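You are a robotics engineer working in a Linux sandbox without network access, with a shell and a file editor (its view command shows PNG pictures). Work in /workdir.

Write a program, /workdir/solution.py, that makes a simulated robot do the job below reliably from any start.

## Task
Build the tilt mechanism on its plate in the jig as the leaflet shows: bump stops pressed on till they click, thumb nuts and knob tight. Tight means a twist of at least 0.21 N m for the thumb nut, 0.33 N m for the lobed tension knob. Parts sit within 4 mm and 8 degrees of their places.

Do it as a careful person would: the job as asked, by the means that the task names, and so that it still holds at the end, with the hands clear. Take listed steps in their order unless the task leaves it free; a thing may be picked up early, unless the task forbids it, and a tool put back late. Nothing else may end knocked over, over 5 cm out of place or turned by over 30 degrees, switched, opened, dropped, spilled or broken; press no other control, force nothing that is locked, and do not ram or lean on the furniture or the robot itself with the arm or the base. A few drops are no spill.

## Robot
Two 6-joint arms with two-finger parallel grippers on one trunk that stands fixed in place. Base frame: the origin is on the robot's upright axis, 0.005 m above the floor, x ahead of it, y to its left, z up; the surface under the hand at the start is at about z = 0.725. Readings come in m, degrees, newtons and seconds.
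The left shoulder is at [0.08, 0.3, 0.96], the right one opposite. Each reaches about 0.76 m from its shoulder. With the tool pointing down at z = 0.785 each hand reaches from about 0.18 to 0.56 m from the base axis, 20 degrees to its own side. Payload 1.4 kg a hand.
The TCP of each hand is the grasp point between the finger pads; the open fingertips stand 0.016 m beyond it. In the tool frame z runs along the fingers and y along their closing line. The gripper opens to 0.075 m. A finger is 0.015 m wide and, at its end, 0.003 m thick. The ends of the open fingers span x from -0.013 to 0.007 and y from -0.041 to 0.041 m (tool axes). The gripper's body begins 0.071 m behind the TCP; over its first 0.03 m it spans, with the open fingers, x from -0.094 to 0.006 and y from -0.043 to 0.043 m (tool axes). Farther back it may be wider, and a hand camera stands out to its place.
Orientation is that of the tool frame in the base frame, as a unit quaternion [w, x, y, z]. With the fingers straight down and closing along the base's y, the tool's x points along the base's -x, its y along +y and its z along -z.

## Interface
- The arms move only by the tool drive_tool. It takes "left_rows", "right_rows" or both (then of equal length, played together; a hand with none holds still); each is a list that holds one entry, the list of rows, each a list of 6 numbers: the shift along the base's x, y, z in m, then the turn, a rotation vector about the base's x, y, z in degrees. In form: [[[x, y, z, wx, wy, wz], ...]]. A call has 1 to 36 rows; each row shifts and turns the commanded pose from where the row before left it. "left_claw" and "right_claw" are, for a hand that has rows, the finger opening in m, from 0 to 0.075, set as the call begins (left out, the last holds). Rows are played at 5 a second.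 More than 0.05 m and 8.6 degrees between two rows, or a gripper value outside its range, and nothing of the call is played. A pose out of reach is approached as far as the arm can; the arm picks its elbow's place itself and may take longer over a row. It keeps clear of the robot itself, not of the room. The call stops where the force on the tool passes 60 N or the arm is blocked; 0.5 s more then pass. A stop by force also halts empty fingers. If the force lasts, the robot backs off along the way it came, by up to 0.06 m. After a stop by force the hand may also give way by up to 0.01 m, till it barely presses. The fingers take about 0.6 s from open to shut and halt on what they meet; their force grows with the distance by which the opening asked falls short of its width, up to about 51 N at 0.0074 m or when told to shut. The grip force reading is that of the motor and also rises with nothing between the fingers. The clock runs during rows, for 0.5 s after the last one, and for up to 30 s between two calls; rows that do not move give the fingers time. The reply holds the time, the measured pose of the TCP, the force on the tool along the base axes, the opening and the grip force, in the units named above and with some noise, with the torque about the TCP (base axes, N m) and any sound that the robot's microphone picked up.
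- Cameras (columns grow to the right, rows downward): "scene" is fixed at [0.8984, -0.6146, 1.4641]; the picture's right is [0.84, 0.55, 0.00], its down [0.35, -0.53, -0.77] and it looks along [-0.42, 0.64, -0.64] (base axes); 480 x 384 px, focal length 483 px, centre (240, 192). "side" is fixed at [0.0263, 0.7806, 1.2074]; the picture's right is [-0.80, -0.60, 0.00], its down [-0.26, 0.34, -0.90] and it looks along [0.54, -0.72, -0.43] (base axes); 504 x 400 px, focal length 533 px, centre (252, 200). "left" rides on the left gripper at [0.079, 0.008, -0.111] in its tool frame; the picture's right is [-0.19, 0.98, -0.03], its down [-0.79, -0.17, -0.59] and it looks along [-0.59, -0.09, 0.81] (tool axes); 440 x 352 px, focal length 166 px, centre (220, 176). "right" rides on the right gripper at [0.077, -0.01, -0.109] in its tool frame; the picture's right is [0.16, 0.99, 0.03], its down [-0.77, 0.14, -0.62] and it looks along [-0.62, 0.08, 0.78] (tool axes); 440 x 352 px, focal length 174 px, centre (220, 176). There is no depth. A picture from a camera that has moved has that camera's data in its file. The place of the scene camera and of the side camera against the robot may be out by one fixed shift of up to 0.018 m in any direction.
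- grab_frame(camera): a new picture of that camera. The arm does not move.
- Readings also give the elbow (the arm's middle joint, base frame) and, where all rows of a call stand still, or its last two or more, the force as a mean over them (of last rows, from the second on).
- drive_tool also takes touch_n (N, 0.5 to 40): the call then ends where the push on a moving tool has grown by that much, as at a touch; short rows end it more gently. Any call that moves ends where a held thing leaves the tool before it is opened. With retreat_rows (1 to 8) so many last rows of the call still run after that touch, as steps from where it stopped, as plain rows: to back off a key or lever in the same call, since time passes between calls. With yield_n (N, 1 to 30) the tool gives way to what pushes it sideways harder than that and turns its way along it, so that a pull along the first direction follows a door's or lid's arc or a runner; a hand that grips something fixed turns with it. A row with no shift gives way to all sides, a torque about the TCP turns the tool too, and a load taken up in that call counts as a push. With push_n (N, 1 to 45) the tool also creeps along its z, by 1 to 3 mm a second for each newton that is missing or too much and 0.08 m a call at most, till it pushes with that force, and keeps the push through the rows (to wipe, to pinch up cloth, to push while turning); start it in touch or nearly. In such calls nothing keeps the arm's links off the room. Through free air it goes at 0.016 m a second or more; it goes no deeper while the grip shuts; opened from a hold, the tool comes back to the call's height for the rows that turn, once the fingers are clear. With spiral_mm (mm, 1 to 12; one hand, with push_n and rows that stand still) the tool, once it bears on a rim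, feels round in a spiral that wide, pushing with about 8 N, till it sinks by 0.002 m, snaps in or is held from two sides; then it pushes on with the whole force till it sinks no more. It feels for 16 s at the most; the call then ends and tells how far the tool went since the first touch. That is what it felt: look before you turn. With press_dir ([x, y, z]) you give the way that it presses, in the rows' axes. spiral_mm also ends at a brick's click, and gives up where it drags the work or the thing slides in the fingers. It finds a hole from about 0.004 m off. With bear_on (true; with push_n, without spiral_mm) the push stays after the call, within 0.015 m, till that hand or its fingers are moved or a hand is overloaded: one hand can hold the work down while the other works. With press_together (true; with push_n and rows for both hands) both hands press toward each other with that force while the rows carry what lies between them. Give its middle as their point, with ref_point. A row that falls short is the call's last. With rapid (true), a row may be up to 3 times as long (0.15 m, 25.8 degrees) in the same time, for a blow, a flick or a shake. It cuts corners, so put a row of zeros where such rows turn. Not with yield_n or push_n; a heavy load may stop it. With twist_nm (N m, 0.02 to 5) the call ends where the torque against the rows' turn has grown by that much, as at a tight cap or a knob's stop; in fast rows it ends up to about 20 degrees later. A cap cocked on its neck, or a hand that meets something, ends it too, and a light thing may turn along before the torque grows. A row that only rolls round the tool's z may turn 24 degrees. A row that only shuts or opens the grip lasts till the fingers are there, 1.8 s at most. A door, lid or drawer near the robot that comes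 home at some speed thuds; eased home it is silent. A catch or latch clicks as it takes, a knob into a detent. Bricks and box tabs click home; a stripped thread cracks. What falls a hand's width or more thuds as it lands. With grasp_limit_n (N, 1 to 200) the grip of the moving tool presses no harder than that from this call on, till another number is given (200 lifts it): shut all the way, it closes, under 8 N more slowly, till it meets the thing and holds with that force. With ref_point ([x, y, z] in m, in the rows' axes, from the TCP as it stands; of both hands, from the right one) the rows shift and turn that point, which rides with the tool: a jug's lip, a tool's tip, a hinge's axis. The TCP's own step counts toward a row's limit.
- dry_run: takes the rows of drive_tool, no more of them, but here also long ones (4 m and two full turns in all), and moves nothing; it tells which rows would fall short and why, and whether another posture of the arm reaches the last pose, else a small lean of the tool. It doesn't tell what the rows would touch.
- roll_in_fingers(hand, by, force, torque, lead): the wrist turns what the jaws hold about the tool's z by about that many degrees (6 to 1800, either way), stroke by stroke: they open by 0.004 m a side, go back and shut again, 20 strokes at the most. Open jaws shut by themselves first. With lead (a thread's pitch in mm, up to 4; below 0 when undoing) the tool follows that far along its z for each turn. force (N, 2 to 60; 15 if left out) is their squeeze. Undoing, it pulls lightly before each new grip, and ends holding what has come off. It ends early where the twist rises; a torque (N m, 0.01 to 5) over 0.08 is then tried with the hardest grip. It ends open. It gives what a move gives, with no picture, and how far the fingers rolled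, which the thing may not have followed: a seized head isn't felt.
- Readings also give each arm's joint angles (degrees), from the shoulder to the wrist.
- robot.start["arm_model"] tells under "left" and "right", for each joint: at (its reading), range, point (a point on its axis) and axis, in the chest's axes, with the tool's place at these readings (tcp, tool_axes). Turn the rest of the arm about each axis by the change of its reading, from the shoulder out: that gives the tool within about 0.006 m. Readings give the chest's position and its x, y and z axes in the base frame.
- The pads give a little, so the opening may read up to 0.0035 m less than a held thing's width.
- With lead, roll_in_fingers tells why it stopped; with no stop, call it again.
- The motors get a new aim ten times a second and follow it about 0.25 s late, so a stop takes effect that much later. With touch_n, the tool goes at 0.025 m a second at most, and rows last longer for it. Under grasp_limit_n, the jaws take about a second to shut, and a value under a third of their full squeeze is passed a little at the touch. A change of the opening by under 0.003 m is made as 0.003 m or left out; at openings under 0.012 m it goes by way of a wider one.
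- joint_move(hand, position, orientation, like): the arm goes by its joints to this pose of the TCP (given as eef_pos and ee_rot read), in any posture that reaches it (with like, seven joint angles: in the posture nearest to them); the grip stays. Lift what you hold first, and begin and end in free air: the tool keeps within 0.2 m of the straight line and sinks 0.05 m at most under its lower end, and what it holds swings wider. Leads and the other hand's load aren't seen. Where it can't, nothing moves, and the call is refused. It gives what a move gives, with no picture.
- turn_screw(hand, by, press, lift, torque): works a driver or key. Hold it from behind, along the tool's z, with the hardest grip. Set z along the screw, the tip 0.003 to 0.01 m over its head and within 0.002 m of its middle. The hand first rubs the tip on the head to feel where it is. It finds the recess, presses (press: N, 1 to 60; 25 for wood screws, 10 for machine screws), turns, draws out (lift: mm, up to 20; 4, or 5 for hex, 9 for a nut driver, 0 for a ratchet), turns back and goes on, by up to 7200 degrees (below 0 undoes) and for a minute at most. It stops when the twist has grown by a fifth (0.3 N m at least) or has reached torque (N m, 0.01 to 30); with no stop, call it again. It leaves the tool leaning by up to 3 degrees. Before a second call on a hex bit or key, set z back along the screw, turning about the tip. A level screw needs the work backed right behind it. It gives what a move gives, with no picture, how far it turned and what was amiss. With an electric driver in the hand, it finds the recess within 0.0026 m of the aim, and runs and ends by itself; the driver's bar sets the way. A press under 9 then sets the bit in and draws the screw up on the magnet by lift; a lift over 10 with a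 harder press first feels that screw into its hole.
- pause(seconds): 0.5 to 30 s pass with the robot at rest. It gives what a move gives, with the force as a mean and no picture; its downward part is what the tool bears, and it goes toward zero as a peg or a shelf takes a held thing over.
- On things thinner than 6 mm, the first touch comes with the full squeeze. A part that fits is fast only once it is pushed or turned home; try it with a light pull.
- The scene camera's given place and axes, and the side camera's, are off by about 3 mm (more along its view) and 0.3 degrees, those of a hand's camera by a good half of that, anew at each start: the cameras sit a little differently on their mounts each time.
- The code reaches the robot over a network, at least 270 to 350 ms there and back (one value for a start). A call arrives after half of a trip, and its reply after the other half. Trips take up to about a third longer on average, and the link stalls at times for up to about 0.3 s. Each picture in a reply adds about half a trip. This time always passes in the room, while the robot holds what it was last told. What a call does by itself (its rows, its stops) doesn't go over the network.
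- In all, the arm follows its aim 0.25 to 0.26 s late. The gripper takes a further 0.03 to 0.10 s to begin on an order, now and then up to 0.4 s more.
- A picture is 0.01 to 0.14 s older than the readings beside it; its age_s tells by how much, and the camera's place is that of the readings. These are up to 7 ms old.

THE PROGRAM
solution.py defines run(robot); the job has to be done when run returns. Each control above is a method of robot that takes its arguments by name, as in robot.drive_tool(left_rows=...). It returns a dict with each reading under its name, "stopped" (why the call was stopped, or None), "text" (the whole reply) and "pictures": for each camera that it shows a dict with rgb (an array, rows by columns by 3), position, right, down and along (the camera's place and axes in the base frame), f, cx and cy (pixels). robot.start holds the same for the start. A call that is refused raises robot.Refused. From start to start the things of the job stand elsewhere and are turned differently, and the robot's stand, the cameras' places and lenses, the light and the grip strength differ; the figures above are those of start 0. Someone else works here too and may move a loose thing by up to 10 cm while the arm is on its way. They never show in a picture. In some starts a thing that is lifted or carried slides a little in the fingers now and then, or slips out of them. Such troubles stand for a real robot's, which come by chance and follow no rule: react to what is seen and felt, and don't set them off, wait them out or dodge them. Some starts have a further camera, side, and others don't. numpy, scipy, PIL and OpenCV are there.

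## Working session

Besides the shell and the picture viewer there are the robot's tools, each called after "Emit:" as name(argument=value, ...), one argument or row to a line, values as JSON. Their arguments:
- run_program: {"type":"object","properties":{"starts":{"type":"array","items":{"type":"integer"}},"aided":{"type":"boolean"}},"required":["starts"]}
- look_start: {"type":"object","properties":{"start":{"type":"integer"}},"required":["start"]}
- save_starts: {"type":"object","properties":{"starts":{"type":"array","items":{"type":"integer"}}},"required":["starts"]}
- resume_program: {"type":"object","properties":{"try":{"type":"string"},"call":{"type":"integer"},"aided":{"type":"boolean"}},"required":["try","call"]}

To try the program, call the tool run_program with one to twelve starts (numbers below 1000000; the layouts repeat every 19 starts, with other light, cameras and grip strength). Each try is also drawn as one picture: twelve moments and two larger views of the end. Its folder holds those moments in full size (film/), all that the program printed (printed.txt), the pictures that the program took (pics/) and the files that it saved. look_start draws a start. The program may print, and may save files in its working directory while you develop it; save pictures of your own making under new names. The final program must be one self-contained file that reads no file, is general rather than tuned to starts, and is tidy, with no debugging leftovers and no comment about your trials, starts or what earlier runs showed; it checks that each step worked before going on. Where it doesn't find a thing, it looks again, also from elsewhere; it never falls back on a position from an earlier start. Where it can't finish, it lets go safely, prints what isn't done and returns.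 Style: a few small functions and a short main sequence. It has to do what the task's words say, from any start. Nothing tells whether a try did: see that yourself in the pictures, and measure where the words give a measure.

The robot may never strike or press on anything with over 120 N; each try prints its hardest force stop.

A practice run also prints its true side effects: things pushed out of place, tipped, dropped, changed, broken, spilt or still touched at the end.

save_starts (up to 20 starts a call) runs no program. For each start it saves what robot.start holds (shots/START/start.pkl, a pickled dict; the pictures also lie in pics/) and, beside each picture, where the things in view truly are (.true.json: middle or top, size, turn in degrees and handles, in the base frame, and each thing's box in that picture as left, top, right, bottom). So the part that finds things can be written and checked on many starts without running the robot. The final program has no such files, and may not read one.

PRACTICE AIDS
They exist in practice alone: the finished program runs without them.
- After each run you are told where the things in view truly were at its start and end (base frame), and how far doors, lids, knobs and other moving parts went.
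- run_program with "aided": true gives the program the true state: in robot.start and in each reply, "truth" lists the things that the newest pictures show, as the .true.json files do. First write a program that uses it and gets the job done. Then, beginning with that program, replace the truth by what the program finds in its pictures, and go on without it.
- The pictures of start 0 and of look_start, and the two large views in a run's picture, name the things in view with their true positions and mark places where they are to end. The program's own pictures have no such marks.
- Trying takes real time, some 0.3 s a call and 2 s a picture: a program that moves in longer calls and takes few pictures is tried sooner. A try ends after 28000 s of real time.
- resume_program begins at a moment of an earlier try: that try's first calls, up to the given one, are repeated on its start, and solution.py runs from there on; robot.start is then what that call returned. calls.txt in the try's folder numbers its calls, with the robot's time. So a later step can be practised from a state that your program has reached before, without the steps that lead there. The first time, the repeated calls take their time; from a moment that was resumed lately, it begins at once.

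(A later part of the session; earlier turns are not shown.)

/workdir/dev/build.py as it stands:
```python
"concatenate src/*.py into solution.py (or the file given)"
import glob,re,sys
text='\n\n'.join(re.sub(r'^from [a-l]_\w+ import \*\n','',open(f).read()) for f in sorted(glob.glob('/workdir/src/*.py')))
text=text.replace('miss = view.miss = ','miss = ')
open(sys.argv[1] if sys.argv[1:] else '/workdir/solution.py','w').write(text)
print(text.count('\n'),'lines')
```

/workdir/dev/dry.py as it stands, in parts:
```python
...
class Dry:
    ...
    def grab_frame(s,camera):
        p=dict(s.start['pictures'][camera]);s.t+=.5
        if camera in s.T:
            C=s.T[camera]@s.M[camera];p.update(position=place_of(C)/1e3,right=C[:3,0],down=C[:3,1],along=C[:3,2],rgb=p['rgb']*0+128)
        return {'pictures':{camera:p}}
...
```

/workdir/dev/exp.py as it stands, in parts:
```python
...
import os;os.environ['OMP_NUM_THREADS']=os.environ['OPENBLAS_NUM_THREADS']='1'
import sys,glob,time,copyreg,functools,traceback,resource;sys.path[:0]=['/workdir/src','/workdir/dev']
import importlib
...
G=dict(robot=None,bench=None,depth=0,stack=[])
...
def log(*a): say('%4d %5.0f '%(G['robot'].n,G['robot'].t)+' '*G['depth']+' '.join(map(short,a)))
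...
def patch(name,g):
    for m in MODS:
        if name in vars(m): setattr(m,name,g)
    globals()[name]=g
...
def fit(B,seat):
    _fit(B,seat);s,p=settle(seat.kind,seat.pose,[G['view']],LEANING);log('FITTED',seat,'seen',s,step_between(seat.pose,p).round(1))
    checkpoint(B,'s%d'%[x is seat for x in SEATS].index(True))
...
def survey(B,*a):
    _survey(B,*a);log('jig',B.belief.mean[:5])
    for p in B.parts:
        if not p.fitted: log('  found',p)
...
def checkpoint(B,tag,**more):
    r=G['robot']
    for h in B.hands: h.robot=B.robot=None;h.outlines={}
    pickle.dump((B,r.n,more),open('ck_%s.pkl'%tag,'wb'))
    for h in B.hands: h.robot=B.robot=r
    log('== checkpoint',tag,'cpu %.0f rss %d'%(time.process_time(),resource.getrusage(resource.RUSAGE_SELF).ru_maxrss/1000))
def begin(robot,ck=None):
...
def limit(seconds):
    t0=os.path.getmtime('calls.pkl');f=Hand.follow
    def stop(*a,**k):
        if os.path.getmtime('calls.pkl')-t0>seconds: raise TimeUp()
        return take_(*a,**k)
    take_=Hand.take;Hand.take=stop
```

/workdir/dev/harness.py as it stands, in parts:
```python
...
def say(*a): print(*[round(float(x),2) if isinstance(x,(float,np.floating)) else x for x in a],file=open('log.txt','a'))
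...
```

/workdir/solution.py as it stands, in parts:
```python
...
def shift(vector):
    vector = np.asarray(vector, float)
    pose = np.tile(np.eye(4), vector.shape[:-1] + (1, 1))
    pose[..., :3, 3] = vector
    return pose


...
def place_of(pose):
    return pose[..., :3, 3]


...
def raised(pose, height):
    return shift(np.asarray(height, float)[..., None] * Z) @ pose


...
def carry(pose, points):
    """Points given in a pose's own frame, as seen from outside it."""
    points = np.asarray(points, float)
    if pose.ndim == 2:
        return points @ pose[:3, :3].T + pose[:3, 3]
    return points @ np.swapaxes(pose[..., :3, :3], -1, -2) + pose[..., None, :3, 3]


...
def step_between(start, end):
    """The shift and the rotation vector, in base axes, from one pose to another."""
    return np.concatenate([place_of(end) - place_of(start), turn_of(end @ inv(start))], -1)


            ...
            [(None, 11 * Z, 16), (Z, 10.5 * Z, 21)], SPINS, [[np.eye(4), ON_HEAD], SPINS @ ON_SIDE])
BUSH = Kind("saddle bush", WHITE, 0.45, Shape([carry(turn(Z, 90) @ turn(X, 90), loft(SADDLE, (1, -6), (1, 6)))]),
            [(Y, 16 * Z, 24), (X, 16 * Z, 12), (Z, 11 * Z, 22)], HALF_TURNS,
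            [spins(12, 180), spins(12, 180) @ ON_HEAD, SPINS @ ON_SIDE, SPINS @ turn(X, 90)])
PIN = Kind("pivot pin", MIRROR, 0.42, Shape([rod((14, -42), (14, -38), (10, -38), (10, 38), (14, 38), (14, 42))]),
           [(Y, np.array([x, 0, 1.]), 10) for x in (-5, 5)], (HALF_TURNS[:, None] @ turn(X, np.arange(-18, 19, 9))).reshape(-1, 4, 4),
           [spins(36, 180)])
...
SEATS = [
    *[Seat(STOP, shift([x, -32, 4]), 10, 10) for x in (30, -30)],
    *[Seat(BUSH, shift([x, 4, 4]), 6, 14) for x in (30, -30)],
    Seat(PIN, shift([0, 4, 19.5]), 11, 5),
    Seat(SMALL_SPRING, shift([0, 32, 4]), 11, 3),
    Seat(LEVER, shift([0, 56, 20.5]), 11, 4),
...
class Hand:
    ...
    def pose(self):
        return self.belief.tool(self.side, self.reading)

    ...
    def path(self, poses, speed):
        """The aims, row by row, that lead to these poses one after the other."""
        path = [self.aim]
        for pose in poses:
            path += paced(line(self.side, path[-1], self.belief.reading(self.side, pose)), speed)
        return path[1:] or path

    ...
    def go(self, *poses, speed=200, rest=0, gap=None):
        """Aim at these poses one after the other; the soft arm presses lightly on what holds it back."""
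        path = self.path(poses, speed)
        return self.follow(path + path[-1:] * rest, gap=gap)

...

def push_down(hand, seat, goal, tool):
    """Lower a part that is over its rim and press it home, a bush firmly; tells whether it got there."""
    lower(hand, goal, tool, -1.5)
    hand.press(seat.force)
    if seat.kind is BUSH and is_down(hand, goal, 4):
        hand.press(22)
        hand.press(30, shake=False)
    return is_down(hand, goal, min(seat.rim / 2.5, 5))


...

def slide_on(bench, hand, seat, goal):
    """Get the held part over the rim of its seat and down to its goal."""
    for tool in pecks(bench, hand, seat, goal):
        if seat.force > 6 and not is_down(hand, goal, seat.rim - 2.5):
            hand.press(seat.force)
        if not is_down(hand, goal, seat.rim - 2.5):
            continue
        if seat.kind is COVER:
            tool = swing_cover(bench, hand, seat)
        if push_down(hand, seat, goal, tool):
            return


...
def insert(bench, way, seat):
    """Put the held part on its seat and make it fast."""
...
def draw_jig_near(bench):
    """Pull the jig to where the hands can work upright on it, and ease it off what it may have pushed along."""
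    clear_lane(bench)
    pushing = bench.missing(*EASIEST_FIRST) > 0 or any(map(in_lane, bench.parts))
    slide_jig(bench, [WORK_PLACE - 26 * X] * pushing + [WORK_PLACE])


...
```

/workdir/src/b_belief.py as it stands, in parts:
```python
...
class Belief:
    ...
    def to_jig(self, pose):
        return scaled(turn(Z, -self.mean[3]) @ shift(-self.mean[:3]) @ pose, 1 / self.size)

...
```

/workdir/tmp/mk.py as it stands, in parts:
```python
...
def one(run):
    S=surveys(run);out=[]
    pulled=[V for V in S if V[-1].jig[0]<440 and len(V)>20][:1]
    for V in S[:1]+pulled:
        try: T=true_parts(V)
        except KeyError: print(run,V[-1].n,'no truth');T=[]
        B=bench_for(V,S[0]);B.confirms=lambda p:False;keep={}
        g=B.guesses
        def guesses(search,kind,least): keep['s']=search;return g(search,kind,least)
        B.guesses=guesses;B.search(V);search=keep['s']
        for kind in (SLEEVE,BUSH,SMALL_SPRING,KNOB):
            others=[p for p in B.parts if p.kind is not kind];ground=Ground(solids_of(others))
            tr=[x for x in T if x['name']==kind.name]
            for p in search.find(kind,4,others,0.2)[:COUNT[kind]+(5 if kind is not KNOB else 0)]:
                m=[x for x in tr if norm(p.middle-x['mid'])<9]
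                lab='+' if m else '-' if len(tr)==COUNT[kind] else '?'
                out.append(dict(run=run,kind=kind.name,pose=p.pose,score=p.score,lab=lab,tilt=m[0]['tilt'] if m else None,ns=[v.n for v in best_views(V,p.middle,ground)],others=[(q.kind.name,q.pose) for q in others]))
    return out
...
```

```bash
cd /workdir && cat > dev/main_034.py <<'EOF'
import sys;sys.path.insert(0,'/workdir/dev')
from exp import *
import exp
slide0,push0=exp.slide_on,exp.push_down
def truth(B,hand):
    B.robot.grab_frame(camera=hand.side);T=B.robot.last.get('truth') or []
    P={n:[carry(B.belief.to_jig(np.eye(4)),1e3*np.array(t['centre'])/B.belief.size) for t in T if t['name']==n] for n in('pivot pin','saddle bush')}
    if P['pivot pin'] and len(P['saddle bush'])==2: return P['pivot pin'][0]-np.mean(P['saddle bush'],0),P['saddle bush'][0]-P['saddle bush'][1]
    return 'no truth'
def push2(hand,seat,goal,tool):
    r=push0(hand,seat,goal,tool)
    if seat.kind is PIN: log('PINPUSH',r,place_of(hand.pose@hand.hold-goal),'true',truth(G['bench'],hand))
    return r
def slide2(B,hand,seat,goal):
    if seat.kind is PIN:
        hold=hand.hold
        for bias in (5,-5):
            hand.hold=hold@shift(bias*X);log('PINBIAS',bias)
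            try: slide0(B,hand,seat,goal)
            except Failed: pass
            log('PINEND',step_between(hold,hand.hold).round(1))
            hand.go(raised(hand.pose,22),speed=50)
        hand.hold=hold;log('PINBIAS',0)
    slide0(B,hand,seat,goal)
patch('push_down',push2);patch('slide_on',slide2)
def run(robot):
    B=begin(robot);limit(1900)
    try:
        B.survey();checkpoint(B,'survey')
        draw_jig_near(B)
        for seat in SEATS[2:5]: exp.fit(B,seat)
    except BaseException: say(traceback.format_exc())
EOF
cp dev/main_034.py solution.py && python3 -c "import solution"; grep -n "to_jig" -A4 src/b_belief.py | head -20; dev/sm 032 | cut -c1-200
```

```text
30:    def to_jig(self, pose):
31-        return scaled(turn(Z, -self.mean[3]) @ shift(-self.mean[:3]) @ pose, 1 / self.size)
32-
33-    def errors(self, side):
34-        return self.mean[self.ARM[side]:][:36].reshape(6, 6)
--
41:        return self.to_jig(bent[-1] @ inv(link_poses(side, angles)[-1]) @ reading)
42-
43-    def reading(self, side, pose):
44-        """What the tool reads when it is at this pose in the jig's frame."""
45-        reading = wanted = self.to_base(pose)
032_start41 S survey@54 a a a a S s2@259 a s3@305 s4@330 | cpu 83 rss 326 |  331   684 l cross 18r [-128.   438.3  193.4] err [ 3.3  0.5 -0.1 -0.2 -0.3 -0.4] F [2. 1. 1.] gap 3 

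032_start55 S survey@57 a a a a a a S s2@298 s3@325 s4@349 | cpu 94 rss 339 |  350   750 l cross 18r [-145.7  448.7  196.1] err [ 1.2 -0.4 -0.8 -0.3 -0.3 -0.2] F [4. 2. 0.] gap 3 

032_start110 S survey@54 a a S s2@227 a s3@274 s4@298 | cpu 78 rss 332 |  299   626 l cross 18r [-130.4  443.6  195.7] err [ 2.4  1.6 -1.   0.1 -0.5 -0.1] F [ 1. -2.  0.] ga 

032_start111 S survey@62 S a a a a a a a S s2@382 a s3@428 s4@452 | cpu 129 rss 326 |  453   975 l cross 18r [-133.3  459.8  202.6] err [ 1.6 -0.5  1.3 -0.2 -0.5  0.1] F [4. 1. 0.] gap 3 

032_start117 S survey@54 a a a a S s2@251 a s3@359 s4@383 | cpu 78 rss 331 |  384   825 l cross 18r [-129.2  436.3  193. ] err [ 2.1 -0.2 -0.1  0.  -0.4 -0.1] F [3. 1. 0.] gap 3 

032_start119 S survey@54 a a a a S s2@251 a s3@298 s4@323 | cpu 99 rss 326 |  324   696 l cross 18r [-123.7  428.6  187.9] err [ 1.6 -0.1 -1.8 -0.2 -0.6 -0.2] F [2. 1. 1.] gap 3 
```

Emit:
run_program(
  starts=[121,123,110,119],
  aided=true,
)

```text
start 121: the program ran to its end; ended at 1056 s after 478 calls; force stops 0; side effects: none; picture: runs/035_start121/film.png
truly, at the start (base frame, m): saddle bush middle [0.395, -0.236, 0.743], turned 43.0 degrees; saddle bush middle [0.371, -0.007, 0.731], turned -42.0 degrees; pivot pin middle [0.485, 0.171, 0.75], turned -96.0 degrees; small spring middle [0.692, 0.176, 0.739], turned -58.0 degrees; height lever rod middle [0.554, 0.218, 0.75], turned -96.0 degrees; spacer sleeve middle [0.65, 0.147, 0.746], turned -159.0 degrees; spacer sleeve middle [0.47, 0.063, 0.746], turned -50.0 degrees; spacer sleeve middle [0.669, -0.139, 0.735], turned -154.0 degrees; spacer sleeve middle [0.685, 0.038, 0.735], turned 178.0 degrees; mechanism cover middle [0.46, -0.37, 0.755], turned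 -34.0 degrees; tension spring middle [0.655, -0.007, 0.751], turned 105.0 degrees; thrust disc middle [0.555, -0.336, 0.742], turned -96.0 degrees; bump stop middle [0.389, 0.076, 0.732], turned 167.0 degrees; bump stop middle [0.659, 0.192, 0.74], turned 153.0 degrees; thumb nut middle [0.358, -0.142, 0.727], turned -123.0 degrees; thumb nut middle [0.351, -0.202, 0.727], turned -32.0 degrees
truly, at the end (base frame, m): saddle bush middle [0.428, 0.006, 0.746], turned 92.0 degrees; saddle bush middle [0.372, 0.004, 0.746], turned 92.0 degrees; pivot pin middle [0.4, 0.005, 0.75], turned -88.0 degrees; small spring middle [0.625, 0.269, 0.727], turned 143.0 degrees; height lever rod middle [0.417, 0.332, 0.75], turned -88.0 degrees; spacer sleeve middle [0.523, 0.274, 0.746], turned -152.0 degrees; spacer sleeve middle [0.355, 0.167, 0.746], turned -42.0 degrees; spacer sleeve middle [0.669, -0.139, 0.735], turned -154.0 degrees; spacer sleeve middle [0.685, 0.038, 0.735], turned 178.0 degrees; mechanism cover middle [0.403, -0.263, 0.755], turned -26.0 degrees; tension spring middle [0.547, 0.123, 0.751], turned 113.0 degrees; thrust disc middle [0.492, -0.216, 0.742], turned -88.0 degrees; bump stop middle [0.322, -0.317, 0.742], turned -158.0 degrees; bump stop middle [0.307, 0.13, 0.742], turned -117.0 degrees; thumb nut middle [0.394, -0.355, 0.738], turned -90.0 degrees; thumb nut middle [0.433, -0.158, 0.738], turned 1.0 degrees
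Trying anew: the bump stop lies otherwise than thought.

start 123: the program ran to its end; ended at 1138 s after 492 calls; force stops 0; side effects: none; picture: runs/035_start123/film.png
truly, at the start (base frame, m): saddle bush middle [0.396, -0.041, 0.746], turned -54.0 degrees; saddle bush middle [0.505, 0.116, 0.757], turned -83.0 degrees; pivot pin middle [0.468, 0.236, 0.764], turned -86.0 degrees; small spring middle [0.414, 0.147, 0.754], turned -17.0 degrees; height lever rod middle [0.526, 0.294, 0.764], turned -86.0 degrees; spacer sleeve middle [0.593, 0.25, 0.761], turned 2.0 degrees; spacer sleeve middle [0.647, 0.262, 0.761], turned 169.0 degrees; spacer sleeve middle [0.706, -0.083, 0.75], turned -61.0 degrees; spacer sleeve middle [0.659, 0.157, 0.761], turned -41.0 degrees; mechanism cover middle [0.528, -0.285, 0.772], turned 100.0 degrees; tension spring middle [0.68, -0.017, 0.765], turned -156.0 degrees; thrust disc middle [0.626, -0.245, 0.756], turned -86.0 degrees; bump stop middle [0.503, 0.158, 0.754], turned 162.0 degrees; bump stop middle [0.557, 0.243, 0.754], turned 135.0 degrees; thumb nut middle [0.389, 0.02, 0.742], turned -5.0 degrees; thumb nut middle [0.405, -0.172, 0.742], turned -144.0 degrees
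truly, at the end (base frame, m): saddle bush middle [0.377, 0.012, 0.761], turned -87.0 degrees; saddle bush middle [0.432, 0.015, 0.761], turned -87.0 degrees; pivot pin middle [0.405, 0.014, 0.764], turned -87.0 degrees; small spring middle [0.298, 0.195, 0.754], turned -18.0 degrees; height lever rod middle [0.416, 0.338, 0.765], turned -87.0 degrees; spacer sleeve middle [0.48, 0.292, 0.761], turned 0.0 degrees; spacer sleeve middle [0.535, 0.302, 0.761], turned 168.0 degrees; spacer sleeve middle [0.706, -0.083, 0.75], turned -61.0 degrees; spacer sleeve middle [0.544, 0.197, 0.761], turned -42.0 degrees; mechanism cover middle [0.4, -0.241, 0.772], turned 99.0 degrees; tension spring middle [0.56, 0.022, 0.765], turned -158.0 degrees; thrust disc middle [0.499, -0.204, 0.756], turned -87.0 degrees; bump stop middle [0.31, 0.139, 0.757], turned -102.0 degrees; bump stop middle [0.334, 0.208, 0.757], turned -113.0 degrees; thumb nut middle [0.318, -0.014, 0.753], turned 53.0 degrees; thumb nut middle [0.333, -0.277, 0.753], turned -123.0 degrees

start 110: the program ran to its end; ended at 735 s after 346 calls; force stops 0; side effects: none; picture: runs/035_start110/film.png
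truly, at the start (base frame, m): saddle bush middle [0.616, 0.308, 0.743], turned -88.0 degrees; saddle bush middle [0.406, 0.189, 0.743], turned -101.0 degrees; pivot pin middle [0.455, 0.31, 0.75], turned 95.0 degrees; small spring middle [0.646, 0.339, 0.739], turned 148.0 degrees; height lever rod middle [0.515, 0.371, 0.75], turned -85.0 degrees; spacer sleeve middle [0.428, 0.267, 0.747], turned 47.0 degrees; spacer sleeve middle [0.562, 0.324, 0.747], turned 54.0 degrees; spacer sleeve middle [0.629, 0.207, 0.747], turned 16.0 degrees; spacer sleeve middle [0.64, 0.256, 0.747], turned -102.0 degrees; mechanism cover middle [0.539, -0.2, 0.758], turned -78.0 degrees; tension spring middle [0.647, -0.024, 0.751], turned -94.0 degrees; thrust disc middle [0.627, -0.186, 0.742], turned -85.0 degrees; bump stop middle [0.488, 0.211, 0.74], turned 134.0 degrees; bump stop middle [0.4, 0.152, 0.74], turned -64.0 degrees; thumb nut middle [0.439, -0.208, 0.738], turned 119.0 degrees; thumb nut middle [0.698, -0.263, 0.738], turned 165.0 degrees
truly, at the end (base frame, m): saddle bush middle [0.371, 0.018, 0.747], turned 92.0 degrees; saddle bush middle [0.429, 0.02, 0.747], turned -88.0 degrees; pivot pin middle [0.4, 0.019, 0.75], turned 93.0 degrees; small spring middle [0.544, 0.315, 0.739], turned 144.0 degrees; height lever rod middle [0.416, 0.355, 0.75], turned -88.0 degrees; spacer sleeve middle [0.322, 0.257, 0.747], turned 43.0 degrees; spacer sleeve middle [0.46, 0.305, 0.747], turned 51.0 degrees; spacer sleeve middle [0.52, 0.184, 0.747], turned 13.0 degrees; spacer sleeve middle [0.534, 0.233, 0.747], turned -105.0 degrees; mechanism cover middle [0.407, -0.217, 0.758], turned -81.0 degrees; tension spring middle [0.524, -0.047, 0.751], turned -97.0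 degrees; thrust disc middle [0.495, -0.208, 0.742], turned -88.0 degrees; bump stop middle [0.347, 0.177, 0.742], turned -121.0 degrees; bump stop middle [0.364, -0.351, 0.742], turned -91.0 degrees; thumb nut middle [0.307, -0.219, 0.738], turned 116.0 degrees; thumb nut middle [0.562, -0.288, 0.738], turned 162.0 degrees

start 119: the program ran to its end; ended at 756 s after 351 calls; force stops 0; side effects: none; picture: runs/035_start119/film.png
truly, at the start (base frame, m): saddle bush middle [0.606, 0.326, 0.753], turned 104.0 degrees; saddle bush middle [0.457, 0.221, 0.753], turned 92.0 degrees; pivot pin middle [0.448, 0.343, 0.76], turned -88.0 degrees; small spring middle [0.403, 0.26, 0.749], turned -111.0 degrees; height lever rod middle [0.513, 0.403, 0.76], turned -88.0 degrees; spacer sleeve middle [0.635, 0.316, 0.756], turned 75.0 degrees; spacer sleeve middle [0.366, 0.153, 0.745], turned 7.0 degrees; spacer sleeve middle [0.656, -0.004, 0.756], turned 110.0 degrees; spacer sleeve middle [0.566, -0.125, 0.756], turned -102.0 degrees; mechanism cover middle [0.497, -0.231, 0.768], turned 124.0 degrees; tension spring middle [0.651, -0.089, 0.761], turned -152.0 degrees; thrust disc middle [0.6, -0.18, 0.752], turned -88.0 degrees; bump stop middle [0.399, 0.214, 0.75], turned 175.0 degrees; bump stop middle [0.392, 0.178, 0.75], turned -133.0 degrees; thumb nut middle [0.387, 0.094, 0.748], turned 57.0 degrees; thumb nut middle [0.37, -0.166, 0.736], turned 86.0 degrees
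truly, at the end (base frame, m): saddle bush middle [0.381, 0.01, 0.757], turned 90.0 degrees; saddle bush middle [0.441, 0.01, 0.757], turned 90.0 degrees; pivot pin middle [0.412, 0.01, 0.761], turned -90.0 degrees; small spring middle [0.322, 0.219, 0.749], turned -113.0 degrees; height lever rod middle [0.438, 0.358, 0.76], turned -90.0 degrees; spacer sleeve middle [0.556, 0.266, 0.756], turned 73.0 degrees; spacer sleeve middle [0.438, 0.18, 0.756], turned 2.0 degrees; spacer sleeve middle [0.565, -0.055, 0.756], turned 108.0 degrees; spacer sleeve middle [0.469, -0.172, 0.756], turned -104.0 degrees; mechanism cover middle [0.397, -0.276, 0.768], turned 122.0 degrees; tension spring middle [0.556, -0.139, 0.761], turned -154.0 degrees; thrust disc middle [0.502, -0.228, 0.752], turned -90.0 degrees; bump stop middle [0.317, 0.346, 0.752], turned 81.0 degrees; bump stop middle [0.317, 0.148, 0.752], turned -105.0 degrees; thumb nut middle [0.3, 0.053, 0.748], turned 54.0 degrees; thumb nut middle [0.316, -0.013, 0.748], turned -157.0 degrees
```

```bash
cd /workdir && python3 dev/build.py && python3 dev/lint.py solution.py; for s in 121 123 110 119; do echo == $s; grep -E "PIN(PUSH|BIAS|END)|FAILED" runs/035_start$s/log.txt | sed -E 's/ +/ /g' | cut -c1-150; done; dev/sm 035 | cut -c1-250
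```

```text
2066 lines
unused [] twice ['PLATE']
unused attrs set() []
move_part long 25
widths [(120, 69), (130, 19), (140, 5)]
== 121
 178 382 ! FAILED find_under the bump stop lies otherwise than thought
 178 382 ! FAILED take the bump stop lies otherwise than thought
 406 881 PINBIAS 5
 417 908 PINPUSH True [ 1.17 0.66 -0.16] true ([-2.12 0.01 5.31] [59.51 1.76 0. ])
 417 908 PINEND [-5.2 0. 0.1 -0. 0.3 0.1]
 418 911 PINBIAS -5
 442 976 PINPUSH False [ 2.77 -0.18 3.54] true ([ 9.56 -0.07 8.5 ] [59.52 1.7 0. ])
 452 1001 PINPUSH True [-3.48 0.83 2.37] true ([ 2.12 -0.55 6.38] [59.51 0.64 0. ])
 452 1001 PINEND [ 5.1 -0.1 -0.8 -0. 0.6 -0.4]
 453 1004 PINBIAS 0
 463 1023 PINPUSH False [ 1.1 -0.1 3.4] true ([ 2.12 -0.55 5.31] [59.51 0.63 0. ])
 473 1048 PINPUSH True [0.17 1.14 1.82] true ([0. 0. 4.25] [59.52 1.7 0. ])
== 123
 364 786 PINBIAS 5
 380 824 PINPUSH True [ 1.81 -0.88 1.07] true ([-1.6 0.55 4.29] [-59.03 -2.62 0. ])
 380 824 PINEND [-4.7 -0.2 -1.4 0. -1. -0.8]
 381 826 PINBIAS -5
 408 908 PINPUSH False [ 0.21 -0.31 7.12] true ([ 6.44 0.47 10.73] [-60.11 -2.6 0. ])
 435 995 PINPUSH False [ 1.72 -1.08 6.64] true ([7.51 0.46 9.66] [-60.11 -2.61 0. ])
 460 1075 PINPUSH False [7.75 0.15 5.03] true ([12.88 0.4 9.66] [-60.11 -2.6 0. ])
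 468 1089 PINPUSH True [-3.84 -0.14 1.01] true ([2.15 0.51 6.44] [-60.11 -2.6 0. ])
 468 1089 PINEND [ 5.5 -0. 0.6 -0. 1.3 -0.1]
 469 1092 PINBIAS 0
 479 1111 PINPUSH False [ 0.83 -1.09 4.29] true ([2.15 0.51 5.36] [-60.11 -2.57 0. ])
 487 1130 PINPUSH True [ 0.89 -1.07 1.87] true ([1.61 0.52 4.29] [-59.04 -2.6 0. ])
== 110
 297 633 PINBIAS 5
 307 653 PINPUSH True [ 1.86 -0.33 1.74] true ([-1.03 0.52 6.21] [-60.06 -2.79 0. ])
 307 653 PINEND [-4.9 -0.2 -0.1 0. 0.4 -0. ]
 308 655 PINBIAS -5
 331 710 PINPUSH True [-6.65 0.16 0.98] true ([0. 0. 6.21] [-60.05 -1.77 0. ])
 331 710 PINEND [ 5. 0. -0.7 0. 2.1 -0. ]
 332 712 PINBIAS 0
 341 728 PINPUSH True [-0.01 0.22 -0.41] true ([0. 0. 4.14] [-60.05 -1.74 0. ])
== 119
 314 680 PINBIAS 5
 323 698 PINPUSH True [ 1.05 -0.55 1.72] true ([-1.99 -0.5 7.97] [-59.8 -1.06 0. ])
 323 698 PINEND [-4.7 -0.2 0.4 0.1 -0.3 -0.5]
 324 700 PINBIAS -5
 336 728 PINPUSH True [ 0.32 -0.99 0.99] true ([6.98 0.01 6.98] [-59.8 -0.06 0. ])
 336 728 PINEND [ 5.2 -0. 0.3 0. -0.5 -0.2]
 337 731 PINBIAS 0
 346 748 PINPUSH True [-0.57 -0. -2.84] true ([1. 0. 3.99] [-59.79 -0.06 0. ])
035_start110 S survey@54 a a S s2@235 a s3@285 s4@346 | cpu 90 rss 339 |  346   735 == checkpoint s4 cpu 90 rss 339 

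035_start119 S survey@54 a a a a S s2@257 a s3@304 s4@351 | cpu 95 rss 337 |  351   755 == checkpoint s4 cpu 95 rss 337 

035_start121 S survey@54 a a a a a a [178 bump stop lies otherwise than thought] a a S s2@346 a s3@394 s4@478 | cpu 101 rss 328 |  478  1055 == checkpoint s4 cpu 101 rss 328 

035_start123 S survey@60 a a a a a a S s2@327 s3@353 s4@492 | cpu 99 rss 345 |  492  1137 == checkpoint s4 cpu 99 rss 345 
```

```bash
cd /workdir && python3 dev/build.py && python3 dev/lint.py solution.py && cp solution.py old/solution_036.py && rm -rf old/src_036 && cp -r src old/src_036 && head -22 solution.py && grep -n -E "open\(|pickle|/workdir|truth" solution.py; python3 -c "import solution;print('imports ok')"
```

```text
2066 lines
unused [] twice ['PLATE']
unused attrs set() []
move_part long 25
widths [(120, 69), (130, 19), (140, 5)]
"""Build the tilt mechanism in its jig with two arms and their hand cameras.

The hands look the bench over, draw the jig near, fit the parts in the leaflet's order and push the jig back.
Every picture of the jig also serves to correct the arms' readings.

Lengths are in mm and angles in degrees. A pose is a 4 x 4 matrix: in the base frame for the arms'
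readings and aims, in the jig's frame for everything else.
"""
from collections import defaultdict, namedtuple
from contextlib import suppress
from copy import copy
from itertools import product

import cv2
import numpy as np
from scipy.ndimage import gaussian_filter1d
from scipy.spatial.transform import Rotation

inv, norm = np.linalg.inv, np.linalg.norm
X, Y, Z = np.eye(3)


imports ok
```

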